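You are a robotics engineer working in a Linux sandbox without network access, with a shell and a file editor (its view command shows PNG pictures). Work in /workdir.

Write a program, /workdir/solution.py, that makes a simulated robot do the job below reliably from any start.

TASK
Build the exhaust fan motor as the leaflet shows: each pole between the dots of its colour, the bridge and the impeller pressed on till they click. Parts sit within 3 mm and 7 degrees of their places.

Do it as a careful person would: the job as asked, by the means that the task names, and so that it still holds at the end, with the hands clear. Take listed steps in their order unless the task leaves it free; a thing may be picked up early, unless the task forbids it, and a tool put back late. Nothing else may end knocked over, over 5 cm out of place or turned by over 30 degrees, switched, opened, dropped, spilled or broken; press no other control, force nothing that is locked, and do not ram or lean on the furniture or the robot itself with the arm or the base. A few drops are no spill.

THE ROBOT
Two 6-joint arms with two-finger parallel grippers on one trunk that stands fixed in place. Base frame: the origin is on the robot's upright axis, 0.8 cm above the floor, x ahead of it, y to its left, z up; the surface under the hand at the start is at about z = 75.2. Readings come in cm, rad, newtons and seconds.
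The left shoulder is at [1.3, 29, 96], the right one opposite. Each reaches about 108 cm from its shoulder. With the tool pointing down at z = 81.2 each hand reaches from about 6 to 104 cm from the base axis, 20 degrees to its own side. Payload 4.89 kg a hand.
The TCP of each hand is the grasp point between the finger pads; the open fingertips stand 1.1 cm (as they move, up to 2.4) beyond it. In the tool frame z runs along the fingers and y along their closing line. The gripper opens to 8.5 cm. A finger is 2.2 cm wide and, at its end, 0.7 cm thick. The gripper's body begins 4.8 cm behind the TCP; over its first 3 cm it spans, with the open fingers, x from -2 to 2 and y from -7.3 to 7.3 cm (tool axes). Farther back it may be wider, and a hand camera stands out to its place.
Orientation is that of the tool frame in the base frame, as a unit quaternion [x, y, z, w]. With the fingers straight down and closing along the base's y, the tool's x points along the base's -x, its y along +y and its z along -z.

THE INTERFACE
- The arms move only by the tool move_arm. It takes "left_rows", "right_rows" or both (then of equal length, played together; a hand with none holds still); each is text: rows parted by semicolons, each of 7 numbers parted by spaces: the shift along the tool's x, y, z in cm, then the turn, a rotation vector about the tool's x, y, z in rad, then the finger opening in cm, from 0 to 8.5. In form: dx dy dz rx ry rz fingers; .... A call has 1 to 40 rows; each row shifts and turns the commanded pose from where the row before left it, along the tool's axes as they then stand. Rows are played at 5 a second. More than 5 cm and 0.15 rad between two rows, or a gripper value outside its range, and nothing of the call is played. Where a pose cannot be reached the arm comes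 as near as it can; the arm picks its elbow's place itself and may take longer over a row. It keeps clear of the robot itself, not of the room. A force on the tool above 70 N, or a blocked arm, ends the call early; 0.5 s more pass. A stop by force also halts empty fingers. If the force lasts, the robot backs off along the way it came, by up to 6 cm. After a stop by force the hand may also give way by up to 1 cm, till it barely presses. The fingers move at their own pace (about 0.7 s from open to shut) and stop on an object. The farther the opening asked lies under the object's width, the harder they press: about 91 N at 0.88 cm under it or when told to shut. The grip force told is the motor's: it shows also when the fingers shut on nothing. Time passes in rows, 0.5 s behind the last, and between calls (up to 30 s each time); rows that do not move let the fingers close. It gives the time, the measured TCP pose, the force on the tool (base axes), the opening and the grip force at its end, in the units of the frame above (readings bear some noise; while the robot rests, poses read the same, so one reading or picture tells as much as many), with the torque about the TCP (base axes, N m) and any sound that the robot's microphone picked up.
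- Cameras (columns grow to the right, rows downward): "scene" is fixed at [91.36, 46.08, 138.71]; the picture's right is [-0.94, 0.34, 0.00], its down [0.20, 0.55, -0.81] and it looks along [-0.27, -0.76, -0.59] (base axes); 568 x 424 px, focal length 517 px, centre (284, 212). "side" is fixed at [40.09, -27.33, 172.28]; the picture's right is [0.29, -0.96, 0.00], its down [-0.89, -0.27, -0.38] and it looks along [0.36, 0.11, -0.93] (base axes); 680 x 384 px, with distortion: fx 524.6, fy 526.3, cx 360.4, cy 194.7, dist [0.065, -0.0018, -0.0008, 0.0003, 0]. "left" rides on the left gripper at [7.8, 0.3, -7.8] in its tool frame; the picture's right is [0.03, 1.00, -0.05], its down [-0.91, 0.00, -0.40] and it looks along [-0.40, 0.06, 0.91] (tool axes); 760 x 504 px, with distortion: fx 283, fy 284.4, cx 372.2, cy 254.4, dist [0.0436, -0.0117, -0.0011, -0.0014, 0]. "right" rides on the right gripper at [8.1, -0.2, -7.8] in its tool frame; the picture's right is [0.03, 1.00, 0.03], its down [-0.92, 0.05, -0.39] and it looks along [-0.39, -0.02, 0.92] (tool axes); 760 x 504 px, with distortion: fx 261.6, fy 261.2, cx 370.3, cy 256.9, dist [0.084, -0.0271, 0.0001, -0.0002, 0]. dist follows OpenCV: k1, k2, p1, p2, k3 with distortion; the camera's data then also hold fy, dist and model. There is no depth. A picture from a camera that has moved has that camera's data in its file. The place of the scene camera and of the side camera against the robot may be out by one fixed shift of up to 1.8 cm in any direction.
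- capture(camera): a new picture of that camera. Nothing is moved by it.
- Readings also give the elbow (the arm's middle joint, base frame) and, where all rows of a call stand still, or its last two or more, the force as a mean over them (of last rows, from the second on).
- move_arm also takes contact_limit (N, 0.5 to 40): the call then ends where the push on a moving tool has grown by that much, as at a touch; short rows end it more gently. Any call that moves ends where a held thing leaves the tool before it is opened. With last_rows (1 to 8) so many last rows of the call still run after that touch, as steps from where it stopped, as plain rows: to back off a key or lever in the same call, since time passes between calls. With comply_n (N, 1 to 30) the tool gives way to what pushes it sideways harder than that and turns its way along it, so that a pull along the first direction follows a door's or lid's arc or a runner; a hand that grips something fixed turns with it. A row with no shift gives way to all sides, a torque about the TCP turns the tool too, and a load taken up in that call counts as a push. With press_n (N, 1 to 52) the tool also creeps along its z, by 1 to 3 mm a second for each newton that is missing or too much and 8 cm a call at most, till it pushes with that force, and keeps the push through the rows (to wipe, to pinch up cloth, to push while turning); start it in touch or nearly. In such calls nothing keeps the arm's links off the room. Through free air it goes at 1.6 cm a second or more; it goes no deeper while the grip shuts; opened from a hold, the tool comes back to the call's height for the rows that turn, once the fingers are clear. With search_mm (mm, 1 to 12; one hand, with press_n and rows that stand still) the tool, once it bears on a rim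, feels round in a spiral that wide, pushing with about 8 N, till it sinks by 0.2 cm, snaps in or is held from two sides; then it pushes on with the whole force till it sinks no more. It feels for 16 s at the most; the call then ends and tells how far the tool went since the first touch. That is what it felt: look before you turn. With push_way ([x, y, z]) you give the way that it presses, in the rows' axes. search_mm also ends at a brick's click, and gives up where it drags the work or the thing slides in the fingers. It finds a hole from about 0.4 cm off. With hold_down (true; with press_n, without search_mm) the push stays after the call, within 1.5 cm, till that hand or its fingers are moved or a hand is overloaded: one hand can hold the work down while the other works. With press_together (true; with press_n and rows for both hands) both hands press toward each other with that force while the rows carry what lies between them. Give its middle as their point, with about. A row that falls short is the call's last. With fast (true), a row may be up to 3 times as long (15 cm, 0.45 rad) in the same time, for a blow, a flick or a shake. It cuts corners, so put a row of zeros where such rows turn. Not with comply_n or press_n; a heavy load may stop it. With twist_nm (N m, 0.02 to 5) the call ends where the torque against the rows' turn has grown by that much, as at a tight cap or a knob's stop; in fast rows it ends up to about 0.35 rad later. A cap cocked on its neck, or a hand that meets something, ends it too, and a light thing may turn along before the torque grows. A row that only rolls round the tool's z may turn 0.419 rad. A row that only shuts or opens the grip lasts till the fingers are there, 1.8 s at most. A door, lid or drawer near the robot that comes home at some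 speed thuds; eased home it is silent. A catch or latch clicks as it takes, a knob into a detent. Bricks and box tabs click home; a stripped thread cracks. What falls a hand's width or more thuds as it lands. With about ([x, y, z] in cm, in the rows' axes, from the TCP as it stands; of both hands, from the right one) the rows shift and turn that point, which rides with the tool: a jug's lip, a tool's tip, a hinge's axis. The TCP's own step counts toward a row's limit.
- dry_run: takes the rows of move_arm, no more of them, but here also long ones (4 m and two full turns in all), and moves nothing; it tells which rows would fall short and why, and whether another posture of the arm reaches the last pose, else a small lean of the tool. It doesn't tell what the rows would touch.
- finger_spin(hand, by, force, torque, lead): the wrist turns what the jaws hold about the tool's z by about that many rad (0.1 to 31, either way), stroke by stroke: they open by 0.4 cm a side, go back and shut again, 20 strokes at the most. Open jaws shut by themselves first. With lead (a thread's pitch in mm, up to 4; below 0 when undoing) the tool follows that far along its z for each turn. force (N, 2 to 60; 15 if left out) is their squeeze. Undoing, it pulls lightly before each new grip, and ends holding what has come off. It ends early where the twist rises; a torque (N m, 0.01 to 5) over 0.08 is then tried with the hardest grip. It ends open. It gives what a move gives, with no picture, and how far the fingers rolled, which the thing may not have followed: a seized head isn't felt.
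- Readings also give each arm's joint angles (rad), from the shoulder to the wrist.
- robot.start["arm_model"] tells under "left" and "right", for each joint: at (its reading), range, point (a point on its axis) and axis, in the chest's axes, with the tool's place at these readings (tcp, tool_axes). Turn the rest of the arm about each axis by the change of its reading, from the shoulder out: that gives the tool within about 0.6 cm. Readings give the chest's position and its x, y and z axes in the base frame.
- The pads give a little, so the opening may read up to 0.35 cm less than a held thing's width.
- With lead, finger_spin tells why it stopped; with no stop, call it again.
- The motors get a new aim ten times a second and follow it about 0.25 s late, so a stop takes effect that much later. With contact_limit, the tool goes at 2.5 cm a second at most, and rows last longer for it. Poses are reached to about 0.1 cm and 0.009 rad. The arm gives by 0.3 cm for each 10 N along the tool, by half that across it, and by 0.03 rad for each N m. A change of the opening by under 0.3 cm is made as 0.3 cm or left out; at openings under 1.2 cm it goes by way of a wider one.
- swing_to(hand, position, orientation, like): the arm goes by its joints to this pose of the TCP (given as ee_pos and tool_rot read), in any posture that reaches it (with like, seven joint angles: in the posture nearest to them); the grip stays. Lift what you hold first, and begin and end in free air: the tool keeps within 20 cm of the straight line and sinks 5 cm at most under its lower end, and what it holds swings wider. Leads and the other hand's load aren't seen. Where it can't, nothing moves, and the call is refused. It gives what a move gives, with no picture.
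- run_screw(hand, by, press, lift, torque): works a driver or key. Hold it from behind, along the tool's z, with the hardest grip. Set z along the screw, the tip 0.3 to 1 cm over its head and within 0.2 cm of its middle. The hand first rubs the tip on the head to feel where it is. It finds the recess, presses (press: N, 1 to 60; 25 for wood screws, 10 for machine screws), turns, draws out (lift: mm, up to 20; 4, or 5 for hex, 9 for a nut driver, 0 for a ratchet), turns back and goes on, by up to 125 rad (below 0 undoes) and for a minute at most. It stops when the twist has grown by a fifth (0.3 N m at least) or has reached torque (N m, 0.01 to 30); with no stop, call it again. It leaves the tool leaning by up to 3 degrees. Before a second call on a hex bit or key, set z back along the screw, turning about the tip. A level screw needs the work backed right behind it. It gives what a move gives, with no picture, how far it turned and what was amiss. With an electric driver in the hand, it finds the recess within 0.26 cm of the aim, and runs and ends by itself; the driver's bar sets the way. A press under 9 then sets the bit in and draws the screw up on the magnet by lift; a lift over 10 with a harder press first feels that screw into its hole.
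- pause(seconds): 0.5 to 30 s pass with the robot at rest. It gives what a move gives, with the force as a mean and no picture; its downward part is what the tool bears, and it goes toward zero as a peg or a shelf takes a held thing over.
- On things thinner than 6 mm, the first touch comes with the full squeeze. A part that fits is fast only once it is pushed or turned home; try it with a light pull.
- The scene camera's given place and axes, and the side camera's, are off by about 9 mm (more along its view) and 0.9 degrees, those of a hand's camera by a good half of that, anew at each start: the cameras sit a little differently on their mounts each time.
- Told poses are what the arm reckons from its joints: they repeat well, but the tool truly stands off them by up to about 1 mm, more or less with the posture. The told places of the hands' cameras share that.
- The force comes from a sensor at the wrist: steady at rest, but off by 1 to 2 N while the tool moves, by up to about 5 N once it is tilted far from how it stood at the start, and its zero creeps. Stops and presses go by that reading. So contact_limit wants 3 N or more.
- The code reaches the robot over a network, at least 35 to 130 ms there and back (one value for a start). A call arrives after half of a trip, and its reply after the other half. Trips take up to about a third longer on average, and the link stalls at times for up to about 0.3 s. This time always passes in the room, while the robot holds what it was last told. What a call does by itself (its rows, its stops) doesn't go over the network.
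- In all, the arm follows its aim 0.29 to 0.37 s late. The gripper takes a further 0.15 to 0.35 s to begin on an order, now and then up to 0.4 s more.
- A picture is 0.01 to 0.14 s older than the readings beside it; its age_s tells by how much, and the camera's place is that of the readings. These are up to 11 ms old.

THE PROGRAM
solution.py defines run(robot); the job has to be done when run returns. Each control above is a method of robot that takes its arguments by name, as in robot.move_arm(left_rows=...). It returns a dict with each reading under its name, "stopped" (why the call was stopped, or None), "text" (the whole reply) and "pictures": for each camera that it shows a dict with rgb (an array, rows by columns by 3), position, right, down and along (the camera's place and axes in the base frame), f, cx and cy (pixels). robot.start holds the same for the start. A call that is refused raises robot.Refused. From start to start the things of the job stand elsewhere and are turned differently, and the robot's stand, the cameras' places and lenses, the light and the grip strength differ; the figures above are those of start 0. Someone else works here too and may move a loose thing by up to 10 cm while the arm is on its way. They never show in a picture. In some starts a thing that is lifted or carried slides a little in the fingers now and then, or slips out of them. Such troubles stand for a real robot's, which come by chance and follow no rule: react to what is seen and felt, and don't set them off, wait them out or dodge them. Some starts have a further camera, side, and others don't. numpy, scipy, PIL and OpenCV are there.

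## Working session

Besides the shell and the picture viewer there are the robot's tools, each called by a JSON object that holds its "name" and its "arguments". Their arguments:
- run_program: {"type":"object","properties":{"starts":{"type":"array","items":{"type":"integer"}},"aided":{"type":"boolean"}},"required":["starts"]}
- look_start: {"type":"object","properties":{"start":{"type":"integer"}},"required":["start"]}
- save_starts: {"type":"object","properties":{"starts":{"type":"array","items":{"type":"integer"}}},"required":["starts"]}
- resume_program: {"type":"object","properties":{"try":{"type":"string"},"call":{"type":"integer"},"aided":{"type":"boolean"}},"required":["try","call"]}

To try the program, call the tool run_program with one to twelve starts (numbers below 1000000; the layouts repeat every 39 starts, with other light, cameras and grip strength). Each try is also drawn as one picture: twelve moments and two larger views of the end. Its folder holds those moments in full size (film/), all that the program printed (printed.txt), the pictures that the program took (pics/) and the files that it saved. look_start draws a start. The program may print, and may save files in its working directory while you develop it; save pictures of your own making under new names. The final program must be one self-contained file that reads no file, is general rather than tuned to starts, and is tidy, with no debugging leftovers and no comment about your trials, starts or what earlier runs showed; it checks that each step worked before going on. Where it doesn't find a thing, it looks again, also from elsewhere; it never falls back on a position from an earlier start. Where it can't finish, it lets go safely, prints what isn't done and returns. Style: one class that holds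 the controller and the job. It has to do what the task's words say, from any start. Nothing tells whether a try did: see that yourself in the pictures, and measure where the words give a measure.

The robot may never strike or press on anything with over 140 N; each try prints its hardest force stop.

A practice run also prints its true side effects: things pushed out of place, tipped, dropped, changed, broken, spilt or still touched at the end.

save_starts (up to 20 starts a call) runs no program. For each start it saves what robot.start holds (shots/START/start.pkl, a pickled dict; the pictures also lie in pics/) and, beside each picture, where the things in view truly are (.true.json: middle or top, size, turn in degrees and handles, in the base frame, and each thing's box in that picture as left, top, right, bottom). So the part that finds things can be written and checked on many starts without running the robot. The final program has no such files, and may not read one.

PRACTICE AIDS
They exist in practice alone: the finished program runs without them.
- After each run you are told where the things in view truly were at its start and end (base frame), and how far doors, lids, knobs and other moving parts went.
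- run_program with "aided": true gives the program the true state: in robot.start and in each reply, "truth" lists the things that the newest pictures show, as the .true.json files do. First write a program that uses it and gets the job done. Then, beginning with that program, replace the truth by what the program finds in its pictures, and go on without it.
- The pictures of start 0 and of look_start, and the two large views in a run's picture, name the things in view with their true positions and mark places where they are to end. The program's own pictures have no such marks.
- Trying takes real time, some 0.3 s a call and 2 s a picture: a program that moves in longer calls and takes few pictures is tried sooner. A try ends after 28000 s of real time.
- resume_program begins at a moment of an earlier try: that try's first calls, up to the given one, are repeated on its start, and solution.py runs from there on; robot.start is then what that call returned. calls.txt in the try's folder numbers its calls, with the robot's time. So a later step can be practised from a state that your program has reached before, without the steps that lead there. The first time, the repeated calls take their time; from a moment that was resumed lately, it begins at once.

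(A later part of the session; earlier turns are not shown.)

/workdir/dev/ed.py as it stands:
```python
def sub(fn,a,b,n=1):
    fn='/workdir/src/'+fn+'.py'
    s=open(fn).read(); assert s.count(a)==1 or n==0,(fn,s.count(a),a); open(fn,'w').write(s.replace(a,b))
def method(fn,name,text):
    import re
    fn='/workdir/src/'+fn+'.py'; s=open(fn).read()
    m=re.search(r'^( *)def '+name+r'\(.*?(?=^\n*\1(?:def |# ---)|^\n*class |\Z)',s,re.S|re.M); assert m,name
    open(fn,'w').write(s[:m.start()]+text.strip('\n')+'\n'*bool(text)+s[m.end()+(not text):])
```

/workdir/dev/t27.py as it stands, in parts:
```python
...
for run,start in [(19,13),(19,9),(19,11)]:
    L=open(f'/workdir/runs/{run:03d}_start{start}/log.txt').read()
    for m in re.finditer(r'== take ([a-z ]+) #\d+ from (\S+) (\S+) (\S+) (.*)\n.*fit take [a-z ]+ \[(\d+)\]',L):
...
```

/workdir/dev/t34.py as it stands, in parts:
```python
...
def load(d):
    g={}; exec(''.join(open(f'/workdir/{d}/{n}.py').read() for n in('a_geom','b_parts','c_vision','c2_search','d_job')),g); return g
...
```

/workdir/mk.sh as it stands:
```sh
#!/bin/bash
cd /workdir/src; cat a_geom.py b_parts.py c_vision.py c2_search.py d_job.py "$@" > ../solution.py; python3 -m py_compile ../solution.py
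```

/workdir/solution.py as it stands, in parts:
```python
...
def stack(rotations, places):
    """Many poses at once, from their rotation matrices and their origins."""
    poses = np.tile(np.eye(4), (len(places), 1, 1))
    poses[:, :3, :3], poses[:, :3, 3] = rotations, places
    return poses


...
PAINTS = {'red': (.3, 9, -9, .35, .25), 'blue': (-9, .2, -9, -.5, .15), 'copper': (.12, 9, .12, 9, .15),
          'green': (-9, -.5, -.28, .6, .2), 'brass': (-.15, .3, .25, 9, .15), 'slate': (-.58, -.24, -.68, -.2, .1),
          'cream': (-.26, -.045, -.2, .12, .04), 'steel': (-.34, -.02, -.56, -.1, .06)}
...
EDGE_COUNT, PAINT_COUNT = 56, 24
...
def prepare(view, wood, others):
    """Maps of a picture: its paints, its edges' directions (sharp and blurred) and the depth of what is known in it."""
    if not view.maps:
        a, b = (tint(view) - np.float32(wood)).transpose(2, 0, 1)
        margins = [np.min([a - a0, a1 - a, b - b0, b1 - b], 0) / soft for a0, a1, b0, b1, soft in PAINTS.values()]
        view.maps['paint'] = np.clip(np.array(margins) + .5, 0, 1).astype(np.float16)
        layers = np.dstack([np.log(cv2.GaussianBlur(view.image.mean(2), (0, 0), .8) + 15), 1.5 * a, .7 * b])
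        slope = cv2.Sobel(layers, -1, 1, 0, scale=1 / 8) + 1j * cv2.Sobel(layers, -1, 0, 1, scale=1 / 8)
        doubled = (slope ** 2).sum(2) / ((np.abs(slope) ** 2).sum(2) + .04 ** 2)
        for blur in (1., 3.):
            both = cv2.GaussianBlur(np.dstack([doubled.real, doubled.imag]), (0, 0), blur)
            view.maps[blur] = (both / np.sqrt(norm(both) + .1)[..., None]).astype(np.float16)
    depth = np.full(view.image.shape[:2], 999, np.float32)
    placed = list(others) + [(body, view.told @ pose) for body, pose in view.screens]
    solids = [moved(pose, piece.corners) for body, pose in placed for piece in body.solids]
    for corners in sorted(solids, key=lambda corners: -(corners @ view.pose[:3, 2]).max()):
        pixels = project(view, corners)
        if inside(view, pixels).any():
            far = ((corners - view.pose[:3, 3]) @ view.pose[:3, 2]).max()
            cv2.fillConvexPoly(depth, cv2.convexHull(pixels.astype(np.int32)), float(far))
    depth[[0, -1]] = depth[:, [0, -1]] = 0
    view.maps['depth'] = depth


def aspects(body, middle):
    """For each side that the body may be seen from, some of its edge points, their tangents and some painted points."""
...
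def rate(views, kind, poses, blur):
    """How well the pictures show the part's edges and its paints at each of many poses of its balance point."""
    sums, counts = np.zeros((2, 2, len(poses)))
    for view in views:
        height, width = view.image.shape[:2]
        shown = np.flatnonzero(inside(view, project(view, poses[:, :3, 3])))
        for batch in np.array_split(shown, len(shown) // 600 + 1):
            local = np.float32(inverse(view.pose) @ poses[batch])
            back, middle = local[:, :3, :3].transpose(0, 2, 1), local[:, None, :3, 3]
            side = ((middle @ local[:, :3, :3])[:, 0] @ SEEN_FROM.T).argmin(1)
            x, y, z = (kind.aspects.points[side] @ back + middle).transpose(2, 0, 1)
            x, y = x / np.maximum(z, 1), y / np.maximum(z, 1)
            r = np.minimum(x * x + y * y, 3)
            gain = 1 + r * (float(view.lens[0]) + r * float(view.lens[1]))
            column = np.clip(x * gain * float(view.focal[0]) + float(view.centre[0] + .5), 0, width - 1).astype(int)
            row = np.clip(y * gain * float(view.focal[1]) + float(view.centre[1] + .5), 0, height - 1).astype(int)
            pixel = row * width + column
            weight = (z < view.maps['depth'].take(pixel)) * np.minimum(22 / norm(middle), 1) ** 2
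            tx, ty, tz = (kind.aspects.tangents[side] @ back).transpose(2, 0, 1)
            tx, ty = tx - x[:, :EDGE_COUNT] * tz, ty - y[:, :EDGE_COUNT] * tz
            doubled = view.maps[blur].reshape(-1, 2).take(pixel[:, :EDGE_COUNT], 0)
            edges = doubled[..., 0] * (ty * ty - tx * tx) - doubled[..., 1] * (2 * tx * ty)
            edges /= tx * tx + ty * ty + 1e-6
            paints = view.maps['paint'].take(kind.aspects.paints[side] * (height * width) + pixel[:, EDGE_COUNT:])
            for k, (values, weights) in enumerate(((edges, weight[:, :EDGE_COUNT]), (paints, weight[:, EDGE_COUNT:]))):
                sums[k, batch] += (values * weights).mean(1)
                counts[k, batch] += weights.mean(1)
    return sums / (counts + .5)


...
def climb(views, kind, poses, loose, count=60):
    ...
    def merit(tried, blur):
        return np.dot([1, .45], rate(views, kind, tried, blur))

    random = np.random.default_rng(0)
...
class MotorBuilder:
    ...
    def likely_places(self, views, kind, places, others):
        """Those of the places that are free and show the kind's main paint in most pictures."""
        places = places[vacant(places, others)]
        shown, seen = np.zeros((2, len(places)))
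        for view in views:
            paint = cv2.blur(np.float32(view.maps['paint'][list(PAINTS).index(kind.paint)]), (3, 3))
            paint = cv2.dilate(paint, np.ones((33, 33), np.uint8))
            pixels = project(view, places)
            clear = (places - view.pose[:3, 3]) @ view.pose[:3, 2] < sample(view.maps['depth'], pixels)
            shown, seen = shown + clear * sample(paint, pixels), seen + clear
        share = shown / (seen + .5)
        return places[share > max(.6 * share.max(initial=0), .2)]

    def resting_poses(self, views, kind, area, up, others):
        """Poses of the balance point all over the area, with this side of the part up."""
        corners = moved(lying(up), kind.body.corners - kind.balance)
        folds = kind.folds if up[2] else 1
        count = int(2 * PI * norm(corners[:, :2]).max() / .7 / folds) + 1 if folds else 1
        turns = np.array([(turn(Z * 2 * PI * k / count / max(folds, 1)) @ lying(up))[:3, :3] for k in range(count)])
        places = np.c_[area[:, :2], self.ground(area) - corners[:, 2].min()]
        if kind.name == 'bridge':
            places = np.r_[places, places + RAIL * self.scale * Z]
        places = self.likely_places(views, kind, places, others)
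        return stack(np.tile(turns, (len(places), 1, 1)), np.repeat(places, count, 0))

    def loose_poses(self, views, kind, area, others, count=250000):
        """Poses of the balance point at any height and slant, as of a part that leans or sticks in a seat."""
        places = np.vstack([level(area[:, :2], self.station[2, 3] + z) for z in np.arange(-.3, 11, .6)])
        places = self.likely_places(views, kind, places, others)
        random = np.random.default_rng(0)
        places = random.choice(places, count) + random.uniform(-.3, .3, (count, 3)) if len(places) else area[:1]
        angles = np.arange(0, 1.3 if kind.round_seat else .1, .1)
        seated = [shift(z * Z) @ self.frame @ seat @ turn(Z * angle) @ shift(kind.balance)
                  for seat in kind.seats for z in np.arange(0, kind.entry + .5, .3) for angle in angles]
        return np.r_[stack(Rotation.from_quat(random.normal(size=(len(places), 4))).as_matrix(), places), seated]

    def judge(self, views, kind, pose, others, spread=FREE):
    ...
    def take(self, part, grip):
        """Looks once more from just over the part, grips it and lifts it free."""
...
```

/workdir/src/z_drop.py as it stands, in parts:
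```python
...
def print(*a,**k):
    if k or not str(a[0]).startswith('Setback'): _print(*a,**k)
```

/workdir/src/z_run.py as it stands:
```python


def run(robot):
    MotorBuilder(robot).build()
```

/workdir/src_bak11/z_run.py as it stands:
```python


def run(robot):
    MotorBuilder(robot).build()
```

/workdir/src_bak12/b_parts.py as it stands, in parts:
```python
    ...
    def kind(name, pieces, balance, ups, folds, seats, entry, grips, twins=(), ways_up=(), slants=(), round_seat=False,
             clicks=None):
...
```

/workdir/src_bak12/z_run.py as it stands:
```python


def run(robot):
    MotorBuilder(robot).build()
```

View /workdir/runs/029_start482930/film.png

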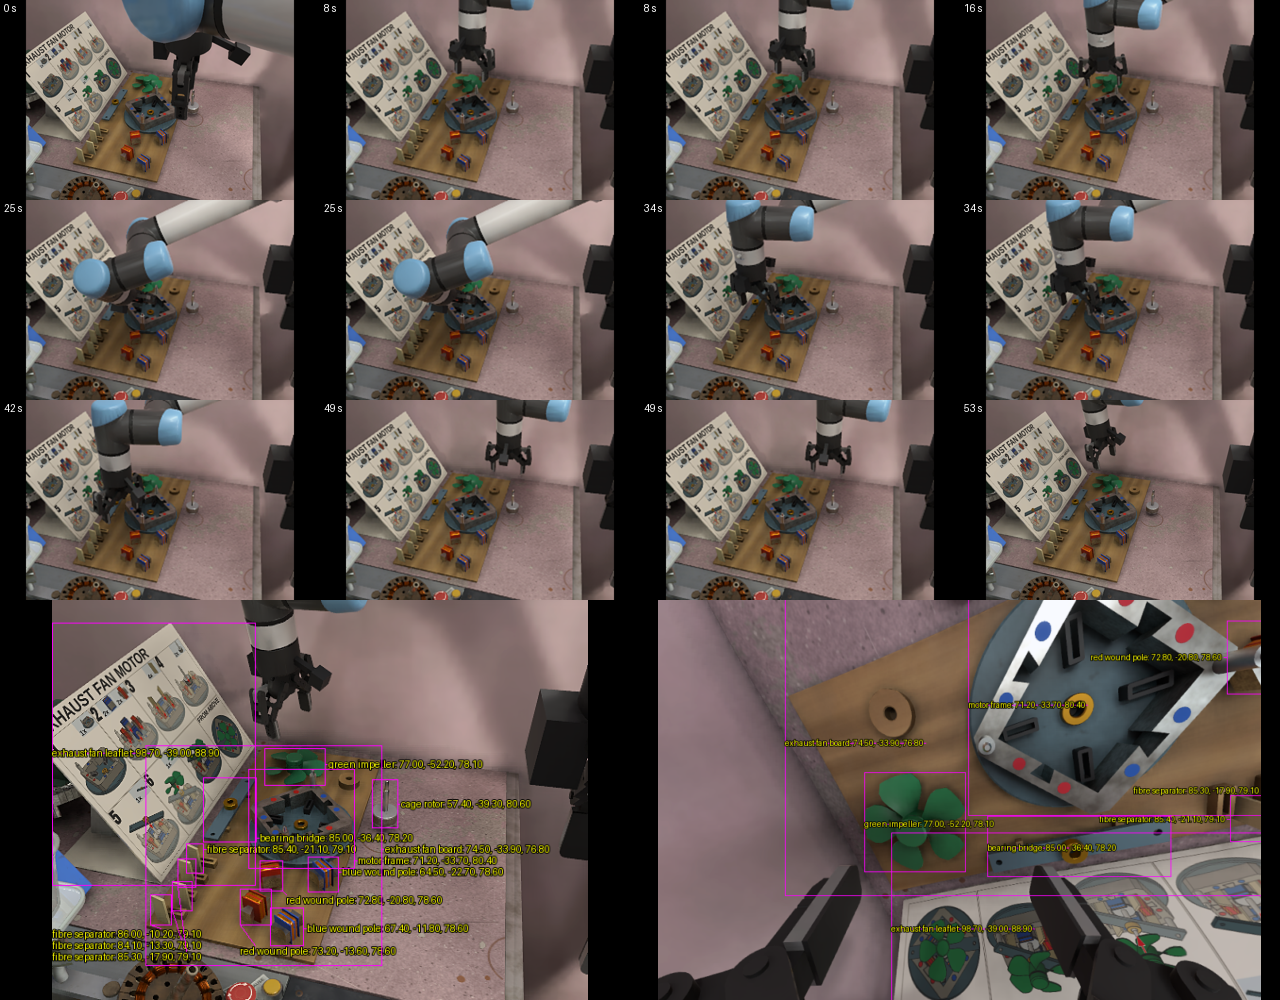

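```bash
cd /workdir && sed -i 's/^fn, run, start/fn, rn, start/; s/{run:03d}/{rn:03d}/' dev/mem.py && python dev/mem.py solution_run029.py 29 482930; python dev/mem.py solution_run029.py 29 482930 t | tail -1
```

```text
imports rss 101 anon 50 peak 101 MB
views rss 160 anon 107 peak 160 MB
cal rss 164 anon 107 peak 173 MB
cal rss 167 anon 110 peak 176 MB
stock rss 394 anon 335 peak 451 MB cpu 62.4 11
vain search separator 0.472 rss 342 anon 283 peak 451 MB cpu 18.9
vain search rotor 0.381 rss 342 anon 283 peak 451 MB cpu 44.4
{'prepare': 47, 'fit': 1, 'resting_poses': 99, 'climb': 70, 'loose_poses': 67}
```

```bash
cd /workdir/dev && cat > e44.py <<'EOF'
from ed import *
sub('a_geom', "poses = np.tile(np.eye(4), (len(places), 1, 1))", "poses = np.tile(np.eye(4, dtype=rotations.dtype), (len(places), 1, 1))")
sub('c2_search', """        margins = [np.min([a - a0, a1 - a, b - b0, b1 - b], 0) / soft for a0, a1, b0, b1, soft in PAINTS.values()]
        view.maps['paint'] = np.clip(np.array(margins) + .5, 0, 1).astype(np.float16)
""", """        margins = (np.min([a - a0, a1 - a, b - b0, b1 - b], 0) / soft for a0, a1, b0, b1, soft in PAINTS.values())
        view.maps['paint'] = np.array([np.uint8(np.clip(255 * margin + 128, 0, 255)) for margin in margins])
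""")
sub('c2_search', """            paints = view.maps['paint'].take(kind.aspects.paints[side] * (height * width) + pixel[:, EDGE_COUNT:])
""", """            paints = view.maps['paint'].take(kind.aspects.paints[side] * (height * width) + pixel[:, EDGE_COUNT:])
            paints = np.float32(paints) / 255
""")
sub('c2_search', """        return np.dot([1, .45], rate(views, kind, tried, blur))
""", """        batches = np.array_split(tried, len(tried) // 20000 + 1)
        return np.concatenate([np.dot([1, .45], rate(views, kind, batch, blur)) for batch in batches])
""")
sub('d_job', "paint = cv2.blur(np.float32(view.maps['paint'][list(PAINTS).index(kind.paint)]), (3, 3))",
             "paint = cv2.blur(np.float32(view.maps['paint'][list(PAINTS).index(kind.paint)]) / 255, (3, 3))")
sub('d_job', "return stack(np.tile(turns, (len(places), 1, 1)), np.repeat(places, count, 0))",
             "return stack(np.tile(np.float32(turns), (len(places), 1, 1)), np.repeat(np.float32(places), count, 0))")
sub('d_job', """        return np.r_[stack(Rotation.from_quat(random.normal(size=(len(places), 4))).as_matrix(), places), seated]
""", """        turns = np.float32(Rotation.from_quat(random.normal(size=(len(places), 4))).as_matrix())
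        return np.r_[stack(turns, places), np.float32(seated)]
""")
EOF
python e44.py && cd .. && ./mk.sh z_run.py && diff solution_run029.py solution.py; awk 'length>120' solution.py | wc -l
(python dev/mem.py solution.py 29 482930 > /tmp/a.txt; python dev/mem.py solution.py 29 1037 > /tmp/c.txt) & (python dev/mem.py solution_run029.py 29 1037 > /tmp/b.txt;  python dev/mem.py solution.py 29 482930 t | tail -1 > /tmp/d.txt); wait; tail -n 9 /tmp/a.txt /tmp/b.txt /tmp/c.txt /tmp/d.txt
python - <<'EOF'
import pickle, numpy as np
for s in (482930, 1037):
    a, b = (pickle.load(open(f'/tmp/mem_{f}_{s}.pkl','rb')) for f in ('solution_run029.py','solution.py'))
    print(s, [(n, p.dtype.name[-2:]+q.dtype.name[-2:], round(float(np.abs(p-q).max()),3)) for (n,p),(m,q) in zip(a,b)])
EOF
```

```text
73c73
<     poses = np.tile(np.eye(4), (len(places), 1, 1))
---
>     poses = np.tile(np.eye(4, dtype=rotations.dtype), (len(places), 1, 1))
640,641c640,641
<         margins = [np.min([a - a0, a1 - a, b - b0, b1 - b], 0) / soft for a0, a1, b0, b1, soft in PAINTS.values()]
<         view.maps['paint'] = np.clip(np.array(margins) + .5, 0, 1).astype(np.float16)
---
>         margins = (np.min([a - a0, a1 - a, b - b0, b1 - b], 0) / soft for a0, a1, b0, b1, soft in PAINTS.values())
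>         view.maps['paint'] = np.array([np.uint8(np.clip(255 * margin + 128, 0, 255)) for margin in margins])
704a705
>             paints = np.float32(paints) / 255
726c727,728
<         return np.dot([1, .45], rate(views, kind, tried, blur))
---
>         batches = np.array_split(tried, len(tried) // 20000 + 1)
>         return np.concatenate([np.dot([1, .45], rate(views, kind, batch, blur)) for batch in batches])
1091c1093
<             paint = cv2.blur(np.float32(view.maps['paint'][list(PAINTS).index(kind.paint)]), (3, 3))
---
>             paint = cv2.blur(np.float32(view.maps['paint'][list(PAINTS).index(kind.paint)]) / 255, (3, 3))
1109c1111
<         return stack(np.tile(turns, (len(places), 1, 1)), np.repeat(places, count, 0))
---
>         return stack(np.tile(np.float32(turns), (len(places), 1, 1)), np.repeat(np.float32(places), count, 0))
1120c1122,1123
<         return np.r_[stack(Rotation.from_quat(random.normal(size=(len(places), 4))).as_matrix(), places), seated]
---
>         turns = np.float32(Rotation.from_quat(random.normal(size=(len(places), 4))).as_matrix())
>         return np.r_[stack(turns, places), np.float32(seated)]
0
==> /tmp/a.txt <==
imports rss 101 anon 50 peak 101 MB
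views rss 159 anon 107 peak 159 MB
cal rss 164 anon 107 peak 172 MB
cal rss 166 anon 110 peak 175 MB
stock rss 274 anon 216 peak 313 MB cpu 55.3 11
vain search separator 0.476 rss 311 anon 253 peak 313 MB cpu 14.3
vain search rotor 0.351 rss 314 anon 255 peak 314 MB cpu 34.3

==> /tmp/b.txt <==
imports rss 101 anon 50 peak 101 MB
views rss 159 anon 107 peak 159 MB
cal rss 164 anon 107 peak 172 MB
cal rss 166 anon 110 peak 175 MB
stock rss 363 anon 304 peak 457 MB cpu 59.2 11
vain search separator 0.47 rss 364 anon 305 peak 457 MB cpu 15.9
vain search rotor 0.352 rss 341 anon 283 peak 457 MB cpu 41.0

==> /tmp/c.txt <==
imports rss 101 anon 50 peak 101 MB
views rss 160 anon 107 peak 160 MB
cal rss 165 anon 107 peak 173 MB
cal rss 167 anon 110 peak 176 MB
stock rss 276 anon 217 peak 317 MB cpu 57.6 11
vain search separator 0.464 rss 312 anon 253 peak 317 MB cpu 14.7
vain search rotor 0.323 rss 318 anon 259 peak 318 MB cpu 37.9

==> /tmp/d.txt <==
{'prepare': 32, 'fit': 1, 'resting_poses': 50, 'climb': 11, 'loose_poses': 45}
482930 [('red pole', '6464', 0.0), ('red pole', '6464', 0.0), ('blue pole', '6464', 0.0), ('blue pole', '6464', 0.0), ('impeller', '6464', 0.0), ('bridge', '6464', 0.0), ('separator', '6464', 0.0), ('separator', '6464', 0.0), ('separator', '6464', 0.0), ('separator', '6464', 0.0), ('rotor', '6464', 0.0), ('separator', '6464', 4.765), ('rotor', '6464', 11.914)]
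1037 [('red pole', '6464', 0.0), ('red pole', '6464', 0.0), ('blue pole', '6464', 0.0), ('blue pole', '6464', 0.0), ('impeller', '6464', 0.0), ('bridge', '6464', 0.0), ('separator', '6464', 0.0), ('separator', '6464', 0.0), ('separator', '6464', 0.0), ('separator', '6464', 0.0), ('rotor', '6464', 0.002), ('separator', '6464', 0.005), ('rotor', '6464', 1.444)]
```

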